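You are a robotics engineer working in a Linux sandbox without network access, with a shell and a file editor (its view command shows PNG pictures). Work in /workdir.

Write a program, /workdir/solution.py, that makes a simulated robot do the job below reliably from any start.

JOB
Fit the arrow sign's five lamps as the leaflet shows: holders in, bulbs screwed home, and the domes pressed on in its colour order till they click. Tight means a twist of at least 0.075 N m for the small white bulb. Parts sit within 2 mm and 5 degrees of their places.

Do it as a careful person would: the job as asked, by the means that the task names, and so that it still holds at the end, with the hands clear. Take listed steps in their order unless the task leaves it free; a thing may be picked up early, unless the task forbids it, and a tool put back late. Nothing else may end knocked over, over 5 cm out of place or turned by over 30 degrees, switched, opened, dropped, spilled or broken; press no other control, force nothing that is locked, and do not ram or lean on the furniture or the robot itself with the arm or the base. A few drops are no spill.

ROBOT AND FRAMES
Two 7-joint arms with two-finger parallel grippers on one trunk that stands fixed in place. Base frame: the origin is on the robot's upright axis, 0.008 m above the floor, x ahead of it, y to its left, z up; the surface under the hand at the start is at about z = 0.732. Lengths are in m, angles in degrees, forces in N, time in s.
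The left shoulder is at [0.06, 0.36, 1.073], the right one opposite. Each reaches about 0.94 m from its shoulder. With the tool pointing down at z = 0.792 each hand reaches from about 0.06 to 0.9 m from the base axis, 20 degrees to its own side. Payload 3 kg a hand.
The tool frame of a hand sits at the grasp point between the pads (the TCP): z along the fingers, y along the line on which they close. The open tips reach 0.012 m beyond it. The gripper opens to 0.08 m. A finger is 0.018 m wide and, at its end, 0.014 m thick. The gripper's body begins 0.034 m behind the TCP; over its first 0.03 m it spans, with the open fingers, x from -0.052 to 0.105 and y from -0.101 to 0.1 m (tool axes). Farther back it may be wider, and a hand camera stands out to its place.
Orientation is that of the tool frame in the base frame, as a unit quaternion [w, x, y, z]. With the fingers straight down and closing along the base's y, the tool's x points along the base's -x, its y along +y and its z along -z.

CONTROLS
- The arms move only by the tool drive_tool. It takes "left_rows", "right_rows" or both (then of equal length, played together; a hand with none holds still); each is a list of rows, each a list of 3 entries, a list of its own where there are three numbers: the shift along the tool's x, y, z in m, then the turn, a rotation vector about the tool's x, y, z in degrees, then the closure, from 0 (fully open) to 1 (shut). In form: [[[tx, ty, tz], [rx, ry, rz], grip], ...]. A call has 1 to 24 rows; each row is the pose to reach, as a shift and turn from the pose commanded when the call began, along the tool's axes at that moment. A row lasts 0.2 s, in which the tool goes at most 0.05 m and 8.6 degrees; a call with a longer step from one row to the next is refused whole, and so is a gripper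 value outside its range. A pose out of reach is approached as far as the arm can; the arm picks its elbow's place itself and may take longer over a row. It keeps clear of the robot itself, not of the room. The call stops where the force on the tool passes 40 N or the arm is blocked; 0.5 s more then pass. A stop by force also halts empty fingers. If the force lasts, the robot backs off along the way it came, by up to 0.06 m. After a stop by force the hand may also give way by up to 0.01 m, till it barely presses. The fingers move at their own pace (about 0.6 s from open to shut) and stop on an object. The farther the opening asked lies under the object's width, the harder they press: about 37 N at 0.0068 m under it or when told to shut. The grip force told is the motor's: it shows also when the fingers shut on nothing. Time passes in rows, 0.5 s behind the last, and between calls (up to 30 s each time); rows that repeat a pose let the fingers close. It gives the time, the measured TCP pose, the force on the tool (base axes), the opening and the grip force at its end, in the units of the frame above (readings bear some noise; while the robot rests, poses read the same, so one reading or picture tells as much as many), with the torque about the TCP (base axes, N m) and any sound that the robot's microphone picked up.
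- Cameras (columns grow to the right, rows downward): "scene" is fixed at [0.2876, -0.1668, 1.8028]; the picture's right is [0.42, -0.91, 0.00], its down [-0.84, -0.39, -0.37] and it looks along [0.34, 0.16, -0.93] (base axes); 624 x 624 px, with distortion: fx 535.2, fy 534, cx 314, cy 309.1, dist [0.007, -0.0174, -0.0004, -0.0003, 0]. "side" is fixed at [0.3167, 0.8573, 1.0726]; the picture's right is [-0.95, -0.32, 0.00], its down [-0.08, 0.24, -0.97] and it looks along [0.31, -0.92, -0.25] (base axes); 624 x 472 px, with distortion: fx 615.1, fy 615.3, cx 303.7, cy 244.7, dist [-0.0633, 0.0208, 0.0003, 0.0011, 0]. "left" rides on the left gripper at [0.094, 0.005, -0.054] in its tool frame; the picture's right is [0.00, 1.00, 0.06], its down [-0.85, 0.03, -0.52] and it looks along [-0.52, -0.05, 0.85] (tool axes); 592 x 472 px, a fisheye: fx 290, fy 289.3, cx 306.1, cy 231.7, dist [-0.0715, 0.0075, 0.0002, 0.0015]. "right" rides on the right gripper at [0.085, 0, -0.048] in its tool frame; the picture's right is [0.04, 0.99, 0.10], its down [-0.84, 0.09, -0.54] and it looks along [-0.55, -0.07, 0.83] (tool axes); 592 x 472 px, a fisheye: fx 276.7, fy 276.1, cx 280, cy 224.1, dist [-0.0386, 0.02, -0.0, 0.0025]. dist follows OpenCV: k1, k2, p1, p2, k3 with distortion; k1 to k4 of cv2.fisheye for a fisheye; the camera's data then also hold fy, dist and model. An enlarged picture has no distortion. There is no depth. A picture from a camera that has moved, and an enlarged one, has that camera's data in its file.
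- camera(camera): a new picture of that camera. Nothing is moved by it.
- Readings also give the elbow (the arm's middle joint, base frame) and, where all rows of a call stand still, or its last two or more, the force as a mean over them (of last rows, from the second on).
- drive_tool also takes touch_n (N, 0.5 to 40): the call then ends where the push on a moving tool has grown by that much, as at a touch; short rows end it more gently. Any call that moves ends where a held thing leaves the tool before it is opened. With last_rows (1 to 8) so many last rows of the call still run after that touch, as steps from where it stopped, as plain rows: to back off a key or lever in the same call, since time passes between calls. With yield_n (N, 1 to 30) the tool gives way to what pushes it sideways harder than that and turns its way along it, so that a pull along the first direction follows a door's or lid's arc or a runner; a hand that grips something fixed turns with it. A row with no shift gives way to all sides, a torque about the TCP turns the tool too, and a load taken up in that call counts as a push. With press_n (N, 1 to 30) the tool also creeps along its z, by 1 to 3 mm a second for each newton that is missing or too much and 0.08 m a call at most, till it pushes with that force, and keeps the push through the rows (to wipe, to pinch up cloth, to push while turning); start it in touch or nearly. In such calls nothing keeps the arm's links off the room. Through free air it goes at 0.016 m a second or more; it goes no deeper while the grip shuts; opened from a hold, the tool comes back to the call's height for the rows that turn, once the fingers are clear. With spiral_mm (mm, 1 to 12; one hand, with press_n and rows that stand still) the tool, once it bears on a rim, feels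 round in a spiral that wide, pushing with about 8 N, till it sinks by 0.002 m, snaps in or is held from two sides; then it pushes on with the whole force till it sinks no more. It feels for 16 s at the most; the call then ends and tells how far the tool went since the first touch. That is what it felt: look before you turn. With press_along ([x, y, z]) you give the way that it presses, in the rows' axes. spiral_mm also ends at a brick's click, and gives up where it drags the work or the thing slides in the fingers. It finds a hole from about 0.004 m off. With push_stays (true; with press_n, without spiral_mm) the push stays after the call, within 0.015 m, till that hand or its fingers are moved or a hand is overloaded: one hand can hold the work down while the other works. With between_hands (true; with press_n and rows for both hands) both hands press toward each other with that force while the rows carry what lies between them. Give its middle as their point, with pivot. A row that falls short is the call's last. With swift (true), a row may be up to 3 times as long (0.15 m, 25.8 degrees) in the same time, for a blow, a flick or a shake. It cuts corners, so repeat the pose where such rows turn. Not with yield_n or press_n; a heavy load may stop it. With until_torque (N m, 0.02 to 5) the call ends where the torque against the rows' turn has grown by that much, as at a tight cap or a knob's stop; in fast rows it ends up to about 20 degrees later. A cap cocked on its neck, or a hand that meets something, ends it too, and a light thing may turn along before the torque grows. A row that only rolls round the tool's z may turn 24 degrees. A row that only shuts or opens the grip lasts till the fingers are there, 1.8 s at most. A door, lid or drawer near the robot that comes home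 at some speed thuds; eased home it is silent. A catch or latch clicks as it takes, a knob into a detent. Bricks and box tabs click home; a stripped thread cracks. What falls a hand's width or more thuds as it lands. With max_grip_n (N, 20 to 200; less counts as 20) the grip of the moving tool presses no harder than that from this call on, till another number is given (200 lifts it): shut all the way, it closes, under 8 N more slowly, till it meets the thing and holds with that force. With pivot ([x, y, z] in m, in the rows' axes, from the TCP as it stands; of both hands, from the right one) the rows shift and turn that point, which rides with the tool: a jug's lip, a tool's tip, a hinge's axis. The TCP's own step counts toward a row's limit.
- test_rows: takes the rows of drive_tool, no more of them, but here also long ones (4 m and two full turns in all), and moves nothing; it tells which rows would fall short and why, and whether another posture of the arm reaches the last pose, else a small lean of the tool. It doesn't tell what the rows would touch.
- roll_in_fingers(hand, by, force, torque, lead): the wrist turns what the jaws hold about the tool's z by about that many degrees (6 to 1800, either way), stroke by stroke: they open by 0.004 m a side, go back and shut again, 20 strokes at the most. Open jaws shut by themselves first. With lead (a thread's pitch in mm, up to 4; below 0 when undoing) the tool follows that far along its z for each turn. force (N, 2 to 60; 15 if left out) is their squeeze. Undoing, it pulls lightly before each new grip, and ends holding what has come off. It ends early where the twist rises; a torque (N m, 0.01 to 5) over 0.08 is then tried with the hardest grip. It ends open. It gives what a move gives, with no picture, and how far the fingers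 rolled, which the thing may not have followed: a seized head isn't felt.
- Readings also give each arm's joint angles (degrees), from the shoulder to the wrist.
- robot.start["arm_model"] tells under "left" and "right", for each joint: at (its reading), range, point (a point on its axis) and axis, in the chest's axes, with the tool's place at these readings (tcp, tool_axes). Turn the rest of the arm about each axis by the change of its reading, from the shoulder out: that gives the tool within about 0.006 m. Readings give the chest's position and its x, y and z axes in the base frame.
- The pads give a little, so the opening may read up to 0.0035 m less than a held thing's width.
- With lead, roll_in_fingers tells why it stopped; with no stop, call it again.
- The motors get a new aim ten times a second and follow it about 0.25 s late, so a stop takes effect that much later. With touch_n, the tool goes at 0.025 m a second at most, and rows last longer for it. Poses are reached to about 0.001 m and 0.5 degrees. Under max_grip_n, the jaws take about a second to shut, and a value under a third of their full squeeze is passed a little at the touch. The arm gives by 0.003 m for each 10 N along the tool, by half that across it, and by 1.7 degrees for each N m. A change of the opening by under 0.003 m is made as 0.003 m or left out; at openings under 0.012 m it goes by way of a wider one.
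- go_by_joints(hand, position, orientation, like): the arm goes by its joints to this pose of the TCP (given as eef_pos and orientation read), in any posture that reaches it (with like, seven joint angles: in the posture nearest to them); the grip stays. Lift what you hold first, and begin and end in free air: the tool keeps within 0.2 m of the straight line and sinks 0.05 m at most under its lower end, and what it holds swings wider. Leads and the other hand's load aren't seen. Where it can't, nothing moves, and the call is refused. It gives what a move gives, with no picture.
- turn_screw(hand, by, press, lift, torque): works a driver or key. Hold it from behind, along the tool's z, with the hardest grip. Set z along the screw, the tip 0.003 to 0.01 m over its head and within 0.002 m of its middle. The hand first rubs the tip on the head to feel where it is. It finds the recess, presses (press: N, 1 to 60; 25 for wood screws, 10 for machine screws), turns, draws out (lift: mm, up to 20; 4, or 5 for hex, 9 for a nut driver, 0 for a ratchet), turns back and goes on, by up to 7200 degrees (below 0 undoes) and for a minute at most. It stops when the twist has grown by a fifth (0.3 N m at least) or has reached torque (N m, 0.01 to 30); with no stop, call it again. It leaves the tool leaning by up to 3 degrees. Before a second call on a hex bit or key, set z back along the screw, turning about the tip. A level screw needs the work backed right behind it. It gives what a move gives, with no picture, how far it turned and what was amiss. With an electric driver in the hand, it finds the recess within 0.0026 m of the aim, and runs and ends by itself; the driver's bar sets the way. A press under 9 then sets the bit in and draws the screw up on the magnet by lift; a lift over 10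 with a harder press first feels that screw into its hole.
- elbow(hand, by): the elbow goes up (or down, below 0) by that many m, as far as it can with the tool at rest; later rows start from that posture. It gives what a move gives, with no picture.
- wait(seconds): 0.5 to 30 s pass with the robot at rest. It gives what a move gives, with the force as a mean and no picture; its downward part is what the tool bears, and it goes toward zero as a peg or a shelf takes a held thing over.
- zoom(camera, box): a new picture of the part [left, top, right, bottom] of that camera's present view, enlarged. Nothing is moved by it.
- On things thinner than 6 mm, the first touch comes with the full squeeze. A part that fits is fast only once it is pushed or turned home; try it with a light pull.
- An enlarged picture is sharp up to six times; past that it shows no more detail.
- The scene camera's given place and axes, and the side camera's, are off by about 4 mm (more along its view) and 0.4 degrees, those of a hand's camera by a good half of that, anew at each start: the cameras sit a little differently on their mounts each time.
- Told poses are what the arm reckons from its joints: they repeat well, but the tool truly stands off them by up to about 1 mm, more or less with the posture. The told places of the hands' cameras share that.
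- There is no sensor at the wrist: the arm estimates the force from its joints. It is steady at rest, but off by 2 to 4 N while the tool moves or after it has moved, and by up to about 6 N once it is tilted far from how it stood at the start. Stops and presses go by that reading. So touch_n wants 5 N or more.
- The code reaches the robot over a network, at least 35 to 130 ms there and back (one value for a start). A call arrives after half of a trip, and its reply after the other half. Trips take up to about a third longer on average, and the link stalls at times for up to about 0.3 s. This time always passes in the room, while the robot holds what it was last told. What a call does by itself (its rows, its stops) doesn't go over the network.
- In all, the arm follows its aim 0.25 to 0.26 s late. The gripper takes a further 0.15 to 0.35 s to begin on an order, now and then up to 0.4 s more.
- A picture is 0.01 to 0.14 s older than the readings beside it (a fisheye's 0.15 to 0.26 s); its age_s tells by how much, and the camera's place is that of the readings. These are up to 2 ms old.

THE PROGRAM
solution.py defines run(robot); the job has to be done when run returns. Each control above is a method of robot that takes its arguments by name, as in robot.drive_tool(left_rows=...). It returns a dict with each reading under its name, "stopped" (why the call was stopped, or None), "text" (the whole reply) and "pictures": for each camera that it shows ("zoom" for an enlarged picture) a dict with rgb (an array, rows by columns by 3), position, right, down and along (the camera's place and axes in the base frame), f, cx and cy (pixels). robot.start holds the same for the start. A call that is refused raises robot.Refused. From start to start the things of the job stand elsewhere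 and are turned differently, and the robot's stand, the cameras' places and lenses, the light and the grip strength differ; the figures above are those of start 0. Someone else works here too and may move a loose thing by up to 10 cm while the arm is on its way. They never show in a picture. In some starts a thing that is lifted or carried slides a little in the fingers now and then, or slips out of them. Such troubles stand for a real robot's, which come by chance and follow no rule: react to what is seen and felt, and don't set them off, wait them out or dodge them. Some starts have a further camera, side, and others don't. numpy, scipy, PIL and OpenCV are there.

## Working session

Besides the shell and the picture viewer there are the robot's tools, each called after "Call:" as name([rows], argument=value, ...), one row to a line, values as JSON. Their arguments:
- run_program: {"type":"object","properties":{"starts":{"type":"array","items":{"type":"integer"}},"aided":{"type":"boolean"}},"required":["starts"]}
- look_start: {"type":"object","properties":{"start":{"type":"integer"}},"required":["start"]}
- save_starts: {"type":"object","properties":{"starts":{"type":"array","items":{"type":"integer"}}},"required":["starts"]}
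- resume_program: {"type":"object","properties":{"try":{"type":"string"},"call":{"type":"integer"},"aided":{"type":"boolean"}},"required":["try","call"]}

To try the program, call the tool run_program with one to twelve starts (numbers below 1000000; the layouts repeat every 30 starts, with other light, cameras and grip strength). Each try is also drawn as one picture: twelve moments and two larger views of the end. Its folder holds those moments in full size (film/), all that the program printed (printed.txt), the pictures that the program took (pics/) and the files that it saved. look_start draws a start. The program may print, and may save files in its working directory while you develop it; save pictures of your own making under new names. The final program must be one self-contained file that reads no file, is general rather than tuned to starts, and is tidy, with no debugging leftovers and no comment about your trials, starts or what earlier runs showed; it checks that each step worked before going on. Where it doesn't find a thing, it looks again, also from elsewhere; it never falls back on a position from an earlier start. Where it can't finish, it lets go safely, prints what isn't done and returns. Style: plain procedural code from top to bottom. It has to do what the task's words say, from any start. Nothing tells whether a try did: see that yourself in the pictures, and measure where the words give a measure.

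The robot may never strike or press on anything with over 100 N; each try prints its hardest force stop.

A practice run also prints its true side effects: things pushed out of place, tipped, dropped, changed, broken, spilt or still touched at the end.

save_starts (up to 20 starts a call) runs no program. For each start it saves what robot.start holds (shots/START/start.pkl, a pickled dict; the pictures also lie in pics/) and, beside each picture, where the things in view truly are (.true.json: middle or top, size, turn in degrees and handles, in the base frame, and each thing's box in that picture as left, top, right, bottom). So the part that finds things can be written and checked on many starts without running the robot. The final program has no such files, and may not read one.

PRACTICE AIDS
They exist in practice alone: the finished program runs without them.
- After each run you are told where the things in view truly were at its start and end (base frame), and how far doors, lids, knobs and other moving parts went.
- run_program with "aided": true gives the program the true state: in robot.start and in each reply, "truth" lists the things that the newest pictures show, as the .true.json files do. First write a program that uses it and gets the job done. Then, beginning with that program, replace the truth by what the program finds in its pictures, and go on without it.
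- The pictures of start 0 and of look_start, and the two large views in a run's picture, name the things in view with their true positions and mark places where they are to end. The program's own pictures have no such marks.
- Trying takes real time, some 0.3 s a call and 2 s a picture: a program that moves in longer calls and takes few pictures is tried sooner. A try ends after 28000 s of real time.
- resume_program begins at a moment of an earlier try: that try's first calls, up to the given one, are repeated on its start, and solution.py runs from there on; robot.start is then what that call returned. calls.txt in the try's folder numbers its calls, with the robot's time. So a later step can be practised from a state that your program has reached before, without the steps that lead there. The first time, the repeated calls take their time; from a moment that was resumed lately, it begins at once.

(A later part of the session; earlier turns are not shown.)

```bash
cd /workdir && cat src/e_fit.py src/f_sign.py src/g_parts.py
```

```text
# ---------------------------------------------------------------- fitting shapes to pictures

def hull_of(pixels):
    """Indices of the outermost pixels, in the order that has the inside on the left."""
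    return cv2.convexHull(pixels.astype(np.float32), returnPoints=False)[:, 0]


def covered(view, solids, pixels, margin):
    """Which pixels lie within a margin (in pixels) of the solids."""
    hit = np.zeros(len(pixels), bool)
    for solid in solids:
        corners = project(view, solid)
        corners = corners[hull_of(corners)]
        if len(corners) > 2:
            sides = unit(np.roll(corners, -1, axis=0) - corners)
            outward = np.c_[sides[:, 1], -sides[:, 0]]
            hit |= (pixels @ outward.T - np.sum(corners * outward, axis=1)).max(axis=1) < margin
    return hit


def hidden(view, solids, points):
    """Which points lie behind the solids or hard by them."""
    pixels, origin = project(view, points), eye(view)[:3, 3]
    margin = 1.2 * MM * view["f"] / np.linalg.norm(points - origin, axis=1)
    hit = np.zeros(len(points), bool)
    for solid in solids:
        in_line = covered(view, [solid], pixels, margin)
        if in_line.any():
            faces = ConvexHull(solid).equations
            faces = faces[faces[:, :3] @ origin + faces[:, 3] > 0]
            hit |= in_line & np.all(points @ faces[:, :3].T + faces[:, 3] < 1.2 * MM, axis=1)
    return hit


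def along_loop(view, loop, spacing):
    """Points spread evenly over a closed line as the view shows it, and their directions."""
    sides = np.roll(loop, -1, axis=0) - loop
    sight = unit(loop - eye(view)[:3, 3])
    marks = np.r_[0, np.cumsum(np.linalg.norm(sides - sight * np.sum(sides * sight, axis=1)[:, None], axis=1))]
    places = np.interp(np.arange(spacing / 2, marks[-1], spacing), marks, np.arange(len(marks)))
    side = np.minimum(places.astype(int), len(loop) - 1)
    return loop[side] + (places - side)[:, None] * sides[side], unit(sides[side])


def outline(view, solids, loops, screens, spacing):
    """The visible points of the solids' outline and of loops, with their outward normals in the picture.

    Loops are given as in SEAMS, and show where they face the camera.
    """
    points, directions = [], []
    for k, solid in enumerate(solids):
        on_loop, along = along_loop(view, solid[hull_of(project(view, solid))], spacing)
        free = ~covered(view, solids[:k] + solids[k + 1:], project(view, on_loop), 0.5)
        points.append(on_loop[free])
        directions.append(along[free])
    for loop, focus, sense in loops:
        on_loop, along = along_loop(view, loop, spacing)
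        free = sense * np.sum(unit(on_loop - focus) * unit(eye(view)[:3, 3] - on_loop), axis=1) > 0.15
        points.append(on_loop[free])
        directions.append(along[free])
    points, directions = np.concatenate(points), np.concatenate(directions)
    pixels = project(view, points)
    along = project(view, points + 0.1 * MM * directions) - pixels + 1e-9
    seen = in_picture(view, pixels, 4) & ~hidden(view, screens, points)
    return points[seen], pixels[seen], unit(np.c_[along[:, 1], -along[:, 0]])[seen]


@lru_cache(maxsize=5)
def tones(view):
    """The picture on a scale on which an edge is as strong in the shade as in the light."""
    return np.log(cv2.GaussianBlur(view["rgb"].astype(np.float32), (0, 0), 0.7) + 60)


def find_edges(view, points, pixels, normals, span, inside=None):
    """For each point of an outline the nearby edge, as a plane through the camera.

    With a map that is high inside the thing, its falling flank counts; else any step in colour.
    Returns the planes' normals, how far the points are from them, and how clear the edges are.
    """
    sight = points - eye(view)[:3, 3]
    pixel_size = np.linalg.norm(ray(view, pixels + normals) - unit(sight), axis=1) * np.linalg.norm(sight, axis=1)
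    reach = max(span / np.median(pixel_size), 2.0)
    pace = max(reach / 12, 0.5)
    offsets = np.arange(-16, 17) * pace
    sideways = np.c_[-normals[:, 1], normals[:, 0]]
    lines = pixels[:, None] + offsets[None, :, None] * normals[:, None]
    image, across = tones(view) if inside is None else inside, max(pace, 1.2) * normals[:, None]
    steps = np.mean([sample(image, lines + k * sideways[:, None] - across)
                     - sample(image, lines + k * sideways[:, None] + across) for k in (-1.5, 0, 1.5)], axis=0)
    steps = np.linalg.norm(steps, axis=2) if inside is None else np.maximum(steps, 0)
    before, at, after = steps[:, :-2], steps[:, 1:-1], steps[:, 2:]
    worth = ((at >= before) & (at > after)) * at ** 2 / (at ** 2 + 0.15 ** 2) * at ** 0.3
    best = np.argmax(worth * np.exp(-(offsets[1:-1] / reach) ** 2), axis=1)
    before, at, after, worth = (a[np.arange(len(best)), best] for a in (before, at, after, worth))
    offset = offsets[best + 1] + pace * np.clip(0.5 * (after - before) / (2 * at - before - after + 1e-6), -0.5, 0.5)
    found = pixels + offset[:, None] * normals
    planes = unit(np.cross(ray(view, found + sideways), ray(view, found)))
    clear = (worth > 0) * at ** 4 / (at ** 4 + 0.05 ** 4)
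    return planes, -np.sum(planes * sight, axis=1), clear


def solve(slopes, gaps, weights, span, so_far, spread):
    """One step of robust least squares, with each unknown held to its spread round nought."""
    step = np.zeros(len(spread))
    for _ in range(4):
        robust = weights / (1 + ((gaps - slopes @ step) / (0.4 * span)) ** 2) ** 2
        step = np.linalg.solve((slopes.T * robust) @ slopes + np.diag(spread ** -2.0),
                               (slopes.T * robust) @ gaps - so_far / spread ** 2)
    return step


# ---------------------------------------------------------------- the sign and the cameras' mounts

def redness(view):
    red, green, blue = cv2.split(tones(view))
    return np.minimum(red - 2 * green + blue, red - green)


def spot_sign(views):
    """The sign's rough pose and size, from the red rim in a plan made of the views; or None."""
    cell, height = 3 * MM, 0.77
    x, y = np.meshgrid(np.arange(0.15, 1.1, cell), np.arange(-0.7, 0.7, cell))
    points = np.stack([x, y, np.full_like(x, height)], axis=-1)
    total, count = np.zeros(x.shape, np.float32), np.zeros(x.shape, np.float32)
    for view in views:
        pixels = project(view, points)
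        weight = in_picture(view, pixels) / np.linalg.norm(points - eye(view)[:3, 3], axis=-1) ** 8
        total += weight * np.clip(sample(redness(view), pixels), -0.1, 0.5)
        count += weight
    plan = cv2.GaussianBlur(total / np.maximum(count, 1e-6), (0, 0), 1.2)
    found = []
    for yaw in range(-180, 180, 2):
        for size in (0.93, 0.965, 1.0, 1.035, 1.07):
            rim = np.zeros((171, 171), np.float32)
            for loop, value in ((SIGN_EDGE, 1), (SIGN_FACE, 0)):
                cv2.fillPoly(rim, [np.int32(8 * (apply(turn(Z * yaw), loop * size)[:, :2] / cell + 85))], value, shift=3)
            match = cv2.matchTemplate(plan, (rim - cv2.GaussianBlur(rim, (0, 0), 4)) / rim.sum(), cv2.TM_CCORR)
            _, score, _, (column, row) = cv2.minMaxLoc(match)
            found.append((score, shift(points[row + 85, column + 85]) @ turn(Z * yaw), size))
    score, pose, size = max(found, key=lambda f: f[0])
    return (pose, size) if score > 0.05 else None


def calibrate(finger_views, sign_views, pose, size):
    """Fit the sign's pose and size together with the errors of both cameras' mounts.

    The pads pin each camera to its hand, and the sign's white face pins the views to each other.
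    Returns the share of the face's edge that was found where it should be.
    """
    spread = np.array([20 * MM] * 3 + [5, 0.05] + [2 * MM, 2 * MM, 3 * MM, 0.25, 0.25, 0.25] * 2)
    unknowns = np.zeros(17)
    for span in MM * np.array([12, 8, 6, 4, 3, 2, 1.5, 1, 0.7, 0.5, 0.4]):
        bench["sign"], bench["size"] = shift(unknowns[:3]) @ pose @ turn(Z * unknowns[3]), size + unknowns[4]
        rows, agreeing = [], []
        for k, view in enumerate(finger_views + sign_views):
            of_sign = k >= len(finger_views)
            if of_sign:
                points, pixels, normals = outline(view, [], [(on_sign(SIGN_FACE), on_sign(-Z), 1)], view["hands"], 3.5 * MM)
                inside = -redness(view) if span > 1.8 * MM else tones(view)[..., 1].copy()
            else:
                pads, fingers = (placed(view["tool"], both_fingers(s, view["opening"])) for s in (PAD, FINGER))
                points, pixels, normals = outline(view, pads, [], fingers, 0.6 * MM)
                inside = -tones(view).max(axis=2)
            if len(points) < 10:
                continue
            planes, gaps, clear = find_edges(view, points, pixels, normals, span if of_sign else min(span, 5 * MM), inside)
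            slopes, arm = np.zeros((len(points), 17)), points - bench["sign"][:3, 3]
            if of_sign:
                slopes[:, :5] = np.c_[planes, np.radians(np.cross(arm, planes)[:, 2]), np.sum(planes * arm, axis=1)]
                agreeing.append(clear * (abs(gaps) < MM))
            first, own = 5 + 6 * HANDS.index(view["hand"]), planes @ eye(view)[:3, :3]
            slopes[:, first:first + 6] = -np.c_[own, np.radians(np.cross(apply(inverse(eye(view)), points), own))]
            sharpness = 0.25 if of_sign else 1.0
            rows.append((slopes * sharpness, gaps * sharpness, clear / (0.4 * MM) ** 2))
        if not agreeing:
            return 0.0
        unknowns += solve(*(np.concatenate(r) for r in zip(*rows)), span, unknowns, spread)
        for hand, error in zip(HANDS, unknowns[5:].reshape(2, 6)):
            rig["mount_error"][hand] = shift(error[:3]) @ turn(error[3:])
    return np.concatenate(agreeing).mean()


def on_sign(points):
    return apply(bench["sign"], np.asarray(points) * bench["size"])


# ---------------------------------------------------------------- the bench as a height map

MAP_REACH = 170


def shape_of(kind):
    return [solid * bench["size"] for solid in SHAPES[kind]]


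def length_of(kind):
    return SHAPES[kind][-1][:, 2].max() * bench["size"]


def solids_of(part):
    return placed(part["pose"], shape_of(part["kind"]))


def middle_of(part):
    return apply(part["pose"], Z * length_of(part["kind"]) / 2)


def others(part):
    return [other for other in bench["parts"] if other is not part]


def relief(centre, parts):
    """Heights round a point, in cells of a millimetre: table, jig, leaflet and the given parts."""
    origin = np.r_[centre[:2] - MAP_REACH * MM, 0]
    steps = np.arange(2 * MAP_REACH + 1, dtype=np.float32) * MM
    back = inverse(bench["jig"])
    along, across = (row[0] * steps + row[1] * steps[:, None] + row @ np.r_[origin, 1] for row in back[:2])
    leaflet = np.maximum(across - bench["leaflet"], 0) * LEAFLET_SLOPE * (abs(along) < LEAFLET_HALF_WIDTH)
    heights = np.float32(bench["table"] + leaflet)
    solids = placed(bench["jig"], [solid * bench["size"] for solid in JIG])
    solids += [solid for part in parts for solid in solids_of(part)]
    for solid in sorted(solids, key=lambda s: s[:, 2].max()):
        cells = np.int32(np.round((solid - origin)[:, :2] / MM))
        cv2.fillConvexPoly(heights, cv2.convexHull(cells), float(solid[:, 2].max()))
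    return origin, heights


def height_over(ground, points):
    origin, heights = ground
    cells = np.clip(np.int32((points[..., :2] - origin[:2]) / MM + 0.5), 0, len(heights) - 1)
    return points[..., 2] - heights[cells[..., 1], cells[..., 0]]


def settled(kind, pose, ground):
    """The pose at the height at which the part touches the ground."""
    return shift(-Z * height_over(ground, apply(pose, np.concatenate(shape_of(kind)))).min()) @ pose


# ---------------------------------------------------------------- finding the parts

UPRIGHT, PROPPED, LYING, INVERTED = np.eye(4), turn(Y * 62), turn(Y * 90), turn(Y * 180)
POSTURES = {"holder": [(UPRIGHT, range(0, 90, 15)), (LYING, range(0, 360, 15)), (INVERTED, range(0, 90, 15))],
            "bulb": [(LYING, range(0, 180, 15)), (LYING, range(180, 360, 15)), (PROPPED, range(0, 360, 20)),
                     (UPRIGHT, [0])],
            "dome": [(UPRIGHT, [0]), (LYING, range(0, 360, 20))]}
KINDS = {"red": "dome", "yellow": "dome", "green": "dome", "blue": "dome", "black": "holder", "white": "bulb"}
HUES = {"red": 357, "yellow": 43, "green": 130, "blue": 220}
# The mix of red, green and blue in which each colour stands out from the bench.
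MARKS = {"red": (1, -1, 0), "yellow": (0.3, 0.7, -1), "green": (-0.8, 1, -0.2), "blue": (-0.7, -0.3, 1),
         "black": (-0.6, -0.3, -0.1), "white": (0, 0, 1), "face": (0, 1, 0)}
WHITE_MARKS = [(0.3, 0.3, 0.4), (1, 0, -1), (1, -1, 0)]
RESTING = np.array([10 * MM, 10 * MM, 2 * MM, 4, 4, 30])
LEVEL = np.array([10 * MM, 10 * MM, 0.5 * MM, 0.05, 0.05, 30])
WELL_SEEN = 0.62


@lru_cache(maxsize=6)
def mark(view, colour):
    return tones(view) @ np.float32(MARKS[colour])


def part_outline(view, part, ground):
    """The points of a part's outline that neither a hand nor anything on the bench hides.

    With them come their weights: a bulb's bare screw shows poorly and counts for less.
    """
    seams = [(*placed(part["pose"], [loop * bench["size"], focus * bench["size"]]), sense)
             for loop, focus, sense in SEAMS[part["kind"]]]
    points, pixels, normals = outline(view, solids_of(part), seams, view["hands"], length_of(part["kind"]) / 24)
    sight = points[:, None] + unit(eye(view)[:3, 3] - points)[:, None] * MM * np.arange(6, 90, 4)[:, None]
    free = height_over(ground, sight).min(axis=1) > 0
    on_screw = (part["kind"] == "bulb") & (apply(inverse(part["pose"]), points)[:, 2] < 15.4 * MM * bench["size"])
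    return points[free], pixels[free], normals[free], np.where(on_screw, 0.4, 1.0)[free]


def fit(part, views, ground, spread=RESTING, axes=np.eye(3), spans=(3, 2, 1.5, 1, 0.7, 0.5)):
    """The part with its pose fitted to the views; spread is how far it may shift and turn along the axes."""
    middle, unknowns, fitted = middle_of(part), np.zeros(6), dict(part)
    for span in MM * np.array(spans):
        rows = []
        for view in views:
            points, pixels, normals, weights = part_outline(view, fitted, ground)
            if len(points) > 8:
                inside = None if part["colour"] == "white" else mark(view, part["colour"])
                planes, gaps, clear = find_edges(view, points, pixels, normals, span, inside)
                slopes = np.c_[planes @ axes, np.radians(np.cross(points - middle_of(fitted), planes)) @ axes]
                rows.append((slopes, gaps, weights * clear / (0.6 * MM) ** 2))
        if rows:
            unknowns += solve(*(np.concatenate(r) for r in zip(*rows)), span, unknowns, spread)
        fitted["pose"] = shift(axes @ unknowns[:3]) @ about(middle, axes @ unknowns[3:]) @ part["pose"]
    return fitted


@lru_cache(maxsize=6)
def edge_map(view, colour, blur):
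    """The picture's edges as vectors at twice their angle, 1 long where clear; and the way that the colour fades."""
    slopes = []
    for mix in WHITE_MARKS if colour == "white" else [MARKS[colour]]:
        image = cv2.GaussianBlur(tones(view) @ np.float32(mix), (0, 0), blur + 0.01)
        slope = -(cv2.Sobel(image, cv2.CV_32F, 1, 0) + 1j * cv2.Sobel(image, cv2.CV_32F, 0, 1)) / 8
        faint = (0.005 if colour == "white" else 0.015) / (1 + blur)
        slopes.append(slope / np.sqrt(6 * np.median(abs(slope[::3, ::3])) ** 2 + faint ** 2))
    edges = sum(slope ** 2 for slope in slopes) / (1 + sum(abs(slope) ** 2 for slope in slopes))
    return np.float32(np.dstack([edges.real, edges.imag, slopes[0].real, slopes[0].imag]))


def edge_match(view, colour, place, pixels, normals, weights):
    """For each set of pixels, how well the view has edges there that lie across the normals."""
    blur = max(round(0.7 * MM * view["f"] / np.linalg.norm(place - eye(view)[:3, 3]) - 0.9) / 2, 0)
    edges, (nx, ny) = sample(edge_map(view, colour, blur), pixels), normals.T
    matches = edges[..., 0] * (nx * nx - ny * ny) + edges[..., 1] * (2 * nx * ny)
    fading = colour == "white" or edges[..., 2] * nx + edges[..., 3] * ny > 0
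    return np.clip(matches, -0.3, fading) @ weights / weights.sum()


def colour_name(rgb):
    hue, saturation, _ = cv2.cvtColor(np.float32([[rgb]]), cv2.COLOR_RGB2HSV)[0, 0]
    return "white" if saturation < 0.42 else min(HUES, key=lambda name: abs(wrap(hue - HUES[name])))


def has_colour(view, points, colour):
    rgb = np.median(sample(view["rgb"], project(view, points)[None])[0], axis=0)
    dark = rgb.max() < 0.6 * np.median(view["rgb"][::8, ::8].max(axis=2))
    return dark if colour == "black" else colour_name(rgb) == colour and not (dark and colour == "white")


def best_match(candidates, offsets, views, ground):
    """The score and the candidate, shifted by one of the offsets, whose outline matches the views best.

    The candidate is None where no view shows enough of it.
    """
    best = (0, None)
    for part in candidates:
        scores, middle = [], middle_of(part)
        for view in views:
            _, pixels, normals, weights = part_outline(view, part, ground)
            moves = project(view, middle + offsets) - project(view, middle)
            if len(pixels) >= 20:
                scores.append(edge_match(view, part["colour"], middle, pixels + moves[:, None], normals, weights))
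        if scores:
            mean = np.mean(scores, axis=0)
            if best[1] is None or mean.max() > best[0]:
                best = (mean.max(), dict(part, pose=shift(offsets[mean.argmax()]) @ part["pose"]))
    return best


def support(part, views, ground):
    """How well the views show the part's outline (0 to 1); None if none shows enough of its place."""
    whole = [view for view in views if in_picture(view, project(view, np.concatenate(solids_of(part)))).mean() > 0.6]
    matches = [best_match([part], grid(1.5 * MM, 7) @ eye(view)[:3, :3].T, [view], ground) for view in whole]
    scores = [score for score, match in matches if match]
    return np.mean(scores) if scores else None


def blobs(view, colour):
    """Places on the bench where something of the colour and of about the right size stands out."""
    width = 2 * shape_of(KINDS[colour])[-1][:, 0].max()
    steps = np.arange(-0.36, 0.36, width / 14)
    centre = on_level(view, [view["cx"], view["cy"]], bench["table"] + 6 * MM + width / 2)
    points = centre + np.stack(np.meshgrid(steps, steps, [0]), axis=-1)[:, :, 0]
    pixels = project(view, points)
    plan = cv2.medianBlur(sample(mark(view, colour), pixels), 5)
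    narrow, wide = (cv2.morphologyEx(plan, cv2.MORPH_OPEN, cv2.getStructuringElement(cv2.MORPH_ELLIPSE, (n, n)))
                    for n in (7, 27))
    excess = cv2.GaussianBlur(narrow - wide, (0, 0), 4)
    peaks = (excess == cv2.dilate(excess, np.ones((9, 9)))) & (excess > (0.1 if colour == "white" else 0.22)) & in_picture(view, pixels, 10)
    return points[peaks][np.argsort(-excess[peaks])][:24]


def guesses(view, colour, place, ground):
    """For each posture, the resting pose near a place whose outline matches the view best."""
    kind, found = KINDS[colour], []
    offsets = grid(0.27 * length_of(kind), 23)
    level = place[2] - np.median(height_over(ground, place + offsets))
    for posture, yaws in POSTURES[kind] if level < bench["table"] + 40 * MM else []:
        rest = posture @ shift(-Z * length_of(kind) / 2)
        middle = on_level(view, project(view, place), level - apply(rest, np.concatenate(shape_of(kind)))[:, 2].min())
        turned = [dict(kind=kind, colour=colour, seat=None, pose=shift(middle) @ turn(Z * yaw) @ rest) for yaw in yaws]
        found.append(best_match(turned, offsets, [view], ground))
    return [part for score, part in found if score > 0.45]


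def levelled(part):
    """The part's pose, turned about its middle to stand or lie level."""
    upward = max(np.r_[part["pose"][:3, :3].T, -part["pose"][:3, :3].T], key=lambda axis: axis[2])
    return about(middle_of(part), swing(upward, Z)) @ part["pose"]


def fit_resting(part, views, ground):
    """Fit a loose part; on even ground it can only stand or lie level."""
    part = fit(part, views, ground, spans=(5, 4, 3, 2, 1.5, 1))
    corners = np.concatenate(solids_of(part))
    if np.ptp(corners[:, 2] - height_over(ground, corners)) > MM:
        return fit(part, views, ground, spans=(1, 0.7, 0.5))
    return fit(dict(part, pose=settled(part["kind"], levelled(part), ground)), views, ground, LEVEL)


def best_fit(candidates, views, ground, enough=WELL_SEEN):
    """The candidate that the views bear out best, fitted; None if they bear out none."""
    fitted = [fit_resting(part, views, ground) for part in candidates]
    scores = [support(part, views, ground) or 0 for part in fitted]
    return fitted[np.argmax(scores)] if fitted and max(scores) > enough else None


def discover(views, colours):
    """Add the parts of these colours that the views show and that are not known yet."""
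    for colour in colours:
        for view in views:
            for place in blobs(view, colour):
                known = [solid for part in bench["parts"] for solid in solids_of(part)]
                if (has_colour(view, place + grid(7 * MM, 7), colour)
                        and not covered(view, known + view["hands"], project(view, place[None]), 1)[0]):
                    ground = relief(place, bench["parts"])
                    showing = [v for v in views if in_picture(v, project(v, place), 10)]
                    part = best_fit(guesses(view, colour, place, ground), showing, ground)
                    if part and height_over(ground, middle_of(part)) > 0:
                        bench["parts"].append(part)
```

```bash
cd /workdir && cat src/h_leaflet.py src/i_survey.py src/j_plan.py src/k_handle.py
```

```text
# ---------------------------------------------------------------- the leaflet

def arrow_on_leaflet(view):
    """Find the leaflet's drawing of the sign from above: five discs within a red arrow.

    Returns their colours from the tail to the point and the ray to the middle one; or None.
    """
    slope, cell = unit([0, 1, LEAFLET_SLOPE]), 0.5 * MM
    along, up = np.meshgrid(np.arange(-0.28, 0.28, cell), np.arange(-0.03, 0.32, cell))
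    foot = [0, bench["leaflet"], TABLE_LEVEL * bench["size"]]
    pixels = project(view, apply(bench["jig"], foot + along[..., None] * X + up[..., None] * slope))
    page = sample(view["rgb"], pixels)
    page = np.uint8(np.clip(page * (200 / np.median(page[100:-100, 200:-200], axis=(0, 1))), 0, 255))
    rim = cv2.GaussianBlur(redness(View(rgb=page)), (0, 0), 2)
    strong = np.uint8(cv2.cvtColor(page, cv2.COLOR_RGB2HSV)[..., 1] > 115)
    strong = cv2.erode(strong, cv2.getStructuringElement(cv2.MORPH_ELLIPSE, (13, 13)))
    _, labels, _, centres = cv2.connectedComponentsWithStats(strong)
    discs, seats, edge, face = (points[:, :2] @ [1, 1j] for points in (centres[1:], SEATS, SIGN_EDGE, SIGN_FACE))
    best, found = 0.04, None
    for first in discs:
        for last in discs[abs(discs - first) > 60]:
            scale = (last - first) / (seats[-1] - seats[0])
            misses = abs(discs - (first + scale * (seats - seats[0]))[:, None])
            if misses.min(axis=1).max() > 0.04 * abs(last - first):
                continue
            lines = [first + scale * (np.linspace(corners, np.roll(corners, 1), 12) - seats[0])
                     for corners in ((edge + face) / 2, 2.5 * edge - 1.5 * face)]
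            on_rim, outside = (sample(rim, np.dstack([line.real, line.imag])) for line in lines)
            if np.percentile(on_rim - outside, 30) > best:
                best, masks = np.percentile(on_rim - outside, 30), [labels == k + 1 for k in misses.argmin(axis=1)]
                found = [colour_name(np.median(page[mask], axis=0)) for mask in masks], ray(view, pixels[masks[2]].mean(axis=0))
    return found


def crossing(origins, rays):
    """The point nearest to all the rays."""
    across = [np.eye(3) - np.outer(along, along) for along in rays]
    return np.linalg.solve(sum(across), sum(a @ origin for a, origin in zip(across, origins)))


# ---------------------------------------------------------------- looking over the bench

def look_from(hand, target, yaw, back, up, radius):
    pose = viewpoint(hand, target, yaw, back, up)
    stand_aside(OTHER[hand], pose[1, 3])
    travel(hand, pose)
    return look(hand, target, radius)


def scan(offset, far_yaw):
    """Overlapping views of the jig and of the table round it, each hand taking its own side."""
    views = []
    for hand in HANDS:
        outward = SIDE[hand] * np.sign(bench["jig"][1, 0])
        for across, yaw, alongs in ((-0.13, 0, (0.41, 0.25, 0.09)), (0.12, far_yaw, (0.07, 0.23, 0.39))):
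            for along in alongs:
                target = apply(bench["jig"], [outward * (along + offset), across - offset * (across < 0), TABLE_LEVEL])
                views.append(look_from(hand, target, -yaw * SIDE[hand], 0.07, 0.33, 0.2))
    return views


def find_sign():
    """Spot the sign from where the hands are; failing that, from higher up."""
    views = [make_view(hand, rig["robot"].start["pictures"][hand]) for hand in HANDS]
    for x in (0.5, 0.68, None):
        spotted = spot_sign(views)
        if spotted:
            return spotted
        views = []
        for hand in HANDS if x else []:
            go(hand, tool_pose([x, 0.22 * SIDE[hand], 1.15], 0))
            views.append(make_view(hand, call("camera", camera=hand)["pictures"][hand]))
    raise RuntimeError("the sign was not found")


def survey():
    """Find the sign, true up the cameras and list the parts."""
    pose, size = find_sign()
    bench.update(jig=pose, size=size, table=pose[2, 3] + TABLE_LEVEL, leaflet=LEAFLET_FOOT)
    finger_views = []
    for hand in HANDS:
        go(hand, tool_pose([0.4, 0.45 * SIDE[hand], pose[2, 3] + 0.25], 0))
        for width in (0.03, FULL_OPENING):
            set_jaws(hand, width)
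            call("wait", seconds=0.5)
            finger_views.append(look(hand, measured(hand)[:3, 3], width / 2 + 0.02))
    views = scan(0, 100)
    if calibrate(finger_views, views, pose, size) < 0.7:
        views += scan(0.05, 50)
        if calibrate(finger_views, views, *(spot_sign(views) or (pose, size))) < 0.6:
            raise RuntimeError("the sign could not be measured")
    bench.update(jig=bench["sign"], table=on_sign(Z * TABLE_LEVEL)[2])
    discover(views, KINDS)


def read_leaflet():
    """The domes' colours from tail to point, once two views agree on them. They also tell where the leaflet stands."""
    readings = []
    for hand, yaw, back in (("left", -25, 0.22), ("right", 20, 0.22), ("right", 0, 0.16), ("left", -10, 0.28)):
        view = look_from(hand, apply(bench["jig"], [0.06, bench["leaflet"] + 0.05, 0.05]), yaw, back, 0.22, 0.19)
        reading = arrow_on_leaflet(view)
        if reading and "white" not in reading[0]:
            for colours, sight, origin in readings:
                if colours == reading[0]:
                    disc = crossing([origin, eye(view)[:3, 3]], [sight, reading[1]])
                    bench["leaflet"] = apply(inverse(bench["jig"]), disc)[1] - (disc[2] - bench["table"]) / LEAFLET_SLOPE
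                    return colours
            readings.append((*reading, eye(view)[:3, 3]))
    raise RuntimeError("the leaflet could not be read")


def loose_parts():
    return [part for part in bench["parts"] if part["seat"] is None]


def missing_colours():
    known = [part["colour"] for part in bench["parts"] + list(rig["held"].values()) if part]
    return [colour for colour in KINDS if known.count(colour) < bench["needed"].count(colour)]


def forget(part):
    bench["parts"] = others(part)
    bench["lost"].append(middle_of(part))


def refresh(view, but=None):
    """Bring the list of loose parts up to date with what a view shows."""
    for part in loose_parts():
        if part is not but and in_picture(view, project(view, middle_of(part)), 30):
            score = support(part, [view], relief(middle_of(part), others(part)))
            if score is not None and score < 0.45:
                forget(part)
    discover([view], missing_colours())


def look_for_lost():
    """Look round the places where parts were last known, from two sides if need be."""
    while bench["lost"] and missing_colours():
        place = np.r_[bench["lost"].pop()[:2], bench["table"]]
        hand = "left" if place[1] > 0 else "right"
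        for yaw, up in ((10, 0.27), (110, 0.33)):
            if missing_colours():
                discover([look_from(hand, place, -yaw * SIDE[hand], 0.06, up, 0.62 * up)], missing_colours())
    bench["lost"] = []


def look_everywhere(round_number):
    """Survey the bench anew, each time from other places."""
    bench["parts"] = [part for part in bench["parts"] if part["seat"] is not None]
    discover(scan(0.06 * (round_number % 3), (60, 110)[round_number % 2]), KINDS)


# ---------------------------------------------------------------- choosing a grip
# A part is fitted from a grip on its head, along its axis. From a grip on its foot the other hand
# can take it that way. Any other grip only serves to carry it to a free spot.

HEAD = {"holder": 29.6 * MM, "bulb": 31 * MM, "dome": 34 * MM}
SQUEEZE = {"holder": 40, "bulb": 25, "dome": 45}
ALL_ROUND = range(0, 360, 15)
# Use, height on the axis (mm), width (mm), turns of the hand, how far that point is past the TCP (mm), cost.
GRIPS = {
    ("holder", "upright"): [("head", 24, 20, ALL_ROUND, [5.6], 0)],
    ("holder", "inverted"): [("foot", 5, 21, [0, 90, 180, 270], [6], 0)],
    ("holder", "lying"): [("foot", 2.5, 21, [0], [4, 7], 0), ("carry", 5, 21, [0, 180], [4, 7], 0),
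                          ("carry", 21, 20, [0, 180], [4, 7], 0), ("carry", 14.8, 30, [90, 270], [4, 9], 0.5)],
    ("bulb", "upright"): [("head", 27, 21, ALL_ROUND, [4], 0)],
    ("bulb", "inverted"): [("foot", 8, 13, ALL_ROUND, [7], 0)],
    ("bulb", "lying"): [("foot", 4.5, 13, [0], [3, 7], 0), ("carry", 5, 13, [0, 180], [3, 7], 0.3),
                        ("carry", 27.5, 21, [0, 180], [4, 7], 0),
                        ("carry", 27.5, 24, [20, 160, 200, 340], [4, 7], 0.6),
                        ("carry", 28.5, 30, [40, 140, 220, 320], [4, 7], 1.5),
                        ("carry", 20.5, 41, [90, 270], [4, 7], 1), ("carry", 20.5, 41, [80, 100, 260, 280], [4], 2)],
    ("dome", "upright"): [("head", 30, 44, ALL_ROUND, [4], 0)],
    ("dome", "inverted"): [("foot", 5, 46, ALL_ROUND, [2], 0)],
    ("dome", "lying"): [("foot", 6, 46, [0], [3], 0), ("carry", 22, 45, [0, 180], [3], 0)],
}
USE_COST = {"head": 0, "foot": 1, "carry": 4}
GAP_COST = {5: 0, 3: 0.6, 2: 3.2, 1: 7}


def spread_over(solids, spacing):
    """Points all over solids that were stacked from rectangles."""
    points = []
    for solid in solids:
        layers = solid.reshape(-1, 4, 3)
        for lower, upper in zip(layers, layers[1:]):
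            for layer in np.linspace(lower, upper, 2 + int(abs(upper - lower).max() / spacing / 2)):
                xs, ys = (np.linspace(a, b, 2 + int(abs(b - a) / spacing)) for a, b in zip(layer[0, :2], layer[3, :2]))
                points += [[x, y, layer[0, 2]] for x in xs for y in ys]
    return np.array(points)


FINGER_POINTS = spread_over(PAD + FINGER, 5 * MM)
BODY_POINTS = spread_over(PALM + PLUG, 14 * MM)
CAMERA_POINTS = spread_over(CAMERA, 14 * MM)


def widened(ground):
    """The height map with everything on it grown by so many millimetres."""
    origin, heights = ground
    return {n: (origin, cv2.dilate(heights, cv2.getStructuringElement(cv2.MORPH_ELLIPSE, (2 * n + 1, 2 * n + 1))))
            for n in (1, 2, 3, 5, 12)}


def room_for(hand, pose, width, maps):
    """The gap (mm) that the open fingers can leave to either side, and the cost of its tightness; or None."""
    body = apply(pose, np.r_[BODY_POINTS, CAMERA_POINTS + rig["mount"][hand][:3, 3]])
    if height_over(maps[5], body).min() < 4 * MM:
        return None
    for gap, cost in GAP_COST.items():
        fingers = apply(pose, np.concatenate(both_fingers([FINGER_POINTS], width + 2 * (gap + 0.5) * MM)))
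        if height_over(maps[gap], fingers).min() > 1.2 * MM:
            return gap + 0.5, cost + (height_over(maps[12], body).min() < 9 * MM)
    return None


def possible_grips(part):
    """Every grip in the table for a part as it lies: use, pose of the tool, width and cost."""
    axis = part["pose"][:3, 2]
    if abs(axis[2]) > 0.75:
        posture, frame = ("upright", turn(Y * 180)) if axis[2] > 0 else ("inverted", np.eye(4))
    else:
        level = unit(np.cross(Z, axis))
        posture, frame = "lying", np.eye(4)
        frame[:3, :3] = part["pose"][:3, :3].T @ np.c_[-axis, level, np.cross(-axis, level)]
    leans = [(roll, pitch) for roll in ((0, -7, 7, -14, 14) if posture == "lying" else (0,))
             for pitch in (0, -10, 10, -20, 20, -30, 30, -40, 40)]
    for use, height, width, twists, depths, cost in GRIPS[part["kind"], posture]:
        centre = part["pose"] @ shift(Z * height * MM * bench["size"]) @ frame
        for twist in twists:
            for roll, pitch in leans:
                pose = centre @ turn(Z * twist) @ turn(X * roll) @ turn(Y * pitch)
                serves = pitch == 0 or (use == "foot" and posture == "lying" and -30 <= pitch < 0)
                awkward = cost + abs(roll) / 14 + 16 * (1 + pose[2, 2])
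                for k, depth in enumerate(depths):
                    for aside in (0, -4, 4) if use == "carry" and height > 10 else (0,):
                        yield (use if serves else "carry", pose @ shift([aside * MM, 0, -depth * MM]),
                               width * MM * bench["size"], awkward + 0.8 * k + abs(aside) / 5)


def choose_grip(part, hands, fitters):
    """The best grip by one of the hands on a part that one of the fitters is to fit; or None."""
    options = []
    for use, pose, width, cost in possible_grips(part):
        for hand in hands:
            served = use if (hand if use == "head" else OTHER[hand]) in fitters else "carry"
            options.append(dict(hand=hand, use=served, pose=pose, width=width, cost=cost + USE_COST[served]))
    maps, best = widened(relief(middle_of(part), others(part))), None
    for grip in sorted(options, key=lambda option: option["cost"]):
        hand, pose = grip["hand"], grip["pose"]
        if best and grip["cost"] >= best["cost"]:
            break
        room = pose[2, 2] < -0.78 and reaches(hand, pose, 4 * MM) and room_for(hand, pose, grip["width"], maps)
        if room:
            wrist = wrap(yaw_and_lean(pose)[0] - middle_yaw(hand, pose[:3, 3]))
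            change = np.linalg.norm(turn_of(inverse(rig["aim"][hand]) @ pose)) if len(hands) == 1 else 0
            grip["cost"] += room[1] + (wrist / 170) ** 2 + min(change / 50, 0.8)
            grip["cost"] += max(0, 1 - (ARM_LENGTH - stretch(hand, pose)) / 0.025)
            grip["cost"] += 2 * sum(abs(pose - failed)[:3, :3].max() < 0.3 and abs(pose - failed)[:3, 3].max() < 0.01
                                    for failed in bench["failed"])
            if not best or grip["cost"] < best["cost"]:
                best = dict(grip, part=part, opening=grip["width"] + 2 * room[0] * MM)
    return best


def best_grip(parts, fitters):
    grips = [choose_grip(part, HANDS, fitters) for part in parts]
    return min(filter(None, grips), key=lambda grip: grip["cost"], default=None)


# ---------------------------------------------------------------- picking up, passing over, setting down

IN_FINGERS = np.array([4 * MM, 0.7 * MM, 4 * MM, 1, 10, 2])


def in_hand(hand):
    """The part that a hand holds, at its present pose."""
    part = rig["held"][hand]
    if opening(hand) < 6 * MM:
        raise RuntimeError(f"the {part['kind']} slipped from the {hand} hand")
    part["pose"] = measured(hand) @ part["grip"]
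    return part


def close_on(hand, part, width):
    """Shut the jaws, which centre the part between them, and check that they hold it."""
    set_jaws(hand, 0, SQUEEZE[part["kind"]])
    if not 0.62 * width < opening(hand) < width + 4 * MM:
        held_width = opening(hand)
        set_jaws(hand, max(width, held_width) + 6 * MM)
        raise RuntimeError(f"the {hand} hand closed to {held_width / MM:.0f} mm on the {part['kind']}")
    grip = inverse(measured(hand)) @ part["pose"]
    centre = grip[:3, 3] - grip[:3, 2] * (grip[:3, 3] @ grip[:3, 2])
    if abs(grip[1, 2]) < 0.2:
        grip = shift(-Y * centre[1]) @ about(centre, swing(grip[:3, 2], grip[:3, 2] * [1, 0, 1])) @ grip
    rig["held"][hand] = dict(part, grip=grip, seat=None)


def let_go(hand):
    set_jaws(hand, min(opening(hand) + 10 * MM, FULL_OPENING))
    rig["held"][hand] = None


def pick_up(grip, fitters):
    """Come down on a part, looking at it twice on the way, and lift it. Returns the grip as it was taken."""
    hand, part, views = grip["hand"], grip["part"], []
    stand_aside(OTHER[hand], grip["pose"][1, 3])
    for height, radius in ((0.115, 0.125), (0.06, 0.06)):
        travel(hand, shift(Z * height) @ grip["pose"])
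        views.append(look(hand, middle_of(part), radius))
        if len(views) == 1:
            refresh(views[0], but=part)
        ground = relief(middle_of(part), others(part))
        found = best_fit([part] + guesses(views[-1], part["colour"], middle_of(part), ground), views, ground, 0.5)
        if not found or (support(found, views[-1:], ground) or 1) < 0.45:
            forget(part)
            raise RuntimeError(f"the {part['colour']} {part['kind']} is not where it was")
        part.update(found)
        grip = choose_grip(part, [hand], fitters)
        if not grip:
            raise RuntimeError(f"no room for the {hand} hand at the {part['kind']}")
    pose = grip["pose"]
    upward = unit(Z - pose[:3, 1] * pose[2, 1])
    bench["failed"].append(pose)
    travel(hand, shift(0.05 * upward) @ pose)
    set_jaws(hand, grip["opening"])
    go(hand, pose, step=5 * MM, touch_n=8)
    close_on(hand, part, grip["width"])
    bench["parts"] = others(part)
    go(hand, shift(0.03 * upward) @ pose, aloft(shift(0.03 * upward) @ pose), step=0.02)
    in_hand(hand)
    bench["failed"].pop()
    return grip


def free_spot():
    """A place on the table before the jig that both hands reach, clear of the other parts."""
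    spots = apply(bench["jig"], [[x, y, 0] for x in np.arange(-0.4, 0.41, 0.02) for y in (-0.18, -0.23)])
    gaps = np.min([np.linalg.norm((spots - middle_of(part))[:, :2], axis=1) for part in bench["parts"]], axis=0)
    costs = np.linalg.norm(spots[:, :2] - [0.45, 0], axis=1) + 10 * np.maximum(0.14 - gaps, 0)
    return np.r_[spots[costs.argmin(), :2], bench["table"]]


def set_down(hand):
    """Put the held part on a free spot, turned so that either hand can take it."""
    part, spot, options = in_hand(hand), free_spot(), []
    level = shift(spot - middle_of(part)) @ levelled(part)
    level = settled(part["kind"], level, relief(spot, []))
    for yaw in ALL_ROUND:
        pose = about(spot, Z * yaw) @ level
        tool = pose @ inverse(part["grip"])
        wrists = [wrap(yaw_and_lean(tool)[0] - middle_yaw(hand, spot))]
        if abs(pose[2, 2]) < 0.5:
            wrists += [wrap(bearing(pose[:3, 2]) - middle_yaw(taker, spot)) for taker in HANDS]
        options.append((np.abs(wrists).max(), tool))
    tool = min(options, key=lambda option: option[0])[1]
    stand_aside(OTHER[hand], spot[1])
    travel(hand, shift(Z * 0.018) @ tool)
    move(hand, tool, step=2 * MM, touch_n=6)
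    bench["parts"].append(in_hand(hand))
    let_go(hand)
    go(hand, shift(Z * 0.03) @ tool, aloft(tool), step=0.02)


def refit_held(hand, views, ground):
    """See how the part now sits in the fingers: it may have slid along the pads or swung between them."""
    part, tool = in_hand(hand), measured(hand)
    across, pivot = tool[:3, 1], apply(tool, 3 * MM * Z)
    offsets = np.concatenate([grid(9 * MM, 25) @ tool[:3, [0, 2, 1]].T + side * MM * across for side in (-0.8, 0, 0.8)])
    matches = [best_match([dict(part, pose=about(pivot, across * angle) @ part["pose"])], offsets, views, ground)
               for angle in range(-44, 45, 4)]
    starts = [part] + [match for _, match in sorted(matches, key=lambda m: -m[0])[:6] if match]
    fits = [fit(start, views, ground, IN_FINGERS, tool[:3, :3], (2, 1.5, 1, 0.7, 0.5)) for start in starts]
    scores = [support(fitted, views, ground) or 0 for fitted in fits]
    if max(scores) < 0.4:
        raise RuntimeError(f"the {part['kind']} is not seen in the {hand} hand")
    part["grip"] = inverse(tool) @ fits[np.argmax(scores) if max(scores) > scores[0] + 0.03 else 0]["pose"]
    return in_hand(hand)


def meeting_pose(hand, angle):
    """A hand's pose for passing a part over, with this angle between the two hands."""
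    return tool_pose([0.46, 0, bench["table"] + 0.16], -90 * SIDE[hand], -X * SIDE[hand] * angle / 2)


def head_pose(part, near):
    """The pose of the tool that holds a part by its head and is turned least from a given one."""
    pose = turn(swing(near[:3, 2], -part["pose"][:3, 2])) @ near
    pose[:3, 3] = apply(part["pose"], Z * HEAD[part["kind"]] * bench["size"])
    return pose


def head_width(part):
    return GRIPS[part["kind"], "upright"][0][2] * MM * bench["size"]


def reach_for_head(hand, part):
    """Slide the open jaws along a part's axis over its head."""
    pose = head_pose(part, rig["aim"][hand])
    set_jaws(hand, head_width(part) + 0.014)
    go(hand, pose @ shift(-Z * 0.04))
    go(hand, pose, step=4 * MM, touch_n=8)


def hand_over(giver):
    """The giver holds a part out by its foot, and the other hand takes it by its head."""
    taker, part = OTHER[giver], in_hand(giver)
    angle = angle_between(Z, -part["grip"][:3, 2])
    rise(taker)
    stand_aside(taker, 0)
    travel(giver, meeting_pose(giver, angle))
    set_jaws(taker, head_width(part) + 0.03)
    pose = head_pose(in_hand(giver), meeting_pose(taker, angle))
    go(taker, shift(Y * SIDE[taker] * 0.1) @ pose @ shift(-Z * 0.06), pose @ shift(-Z * 0.05))
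    middle = middle_of(in_hand(giver))
    part = refit_held(giver, [look(hand, middle, 0.06) for hand in HANDS], relief(middle, []))
    if angle_between(Z, -part["grip"][:3, 2]) < 76:
        raise RuntimeError(f"the {part['kind']} has swung too far in the {giver} hand")
    reach_for_head(taker, part)
    close_on(taker, in_hand(giver), head_width(part))
    let_go(giver)
    away = rig["aim"][giver] @ shift(-Z * 0.05)
    go(giver, away, shift(Y * SIDE[giver] * 0.1) @ away, step=0.025)
    stand_aside(giver, 0)
    return taker
```

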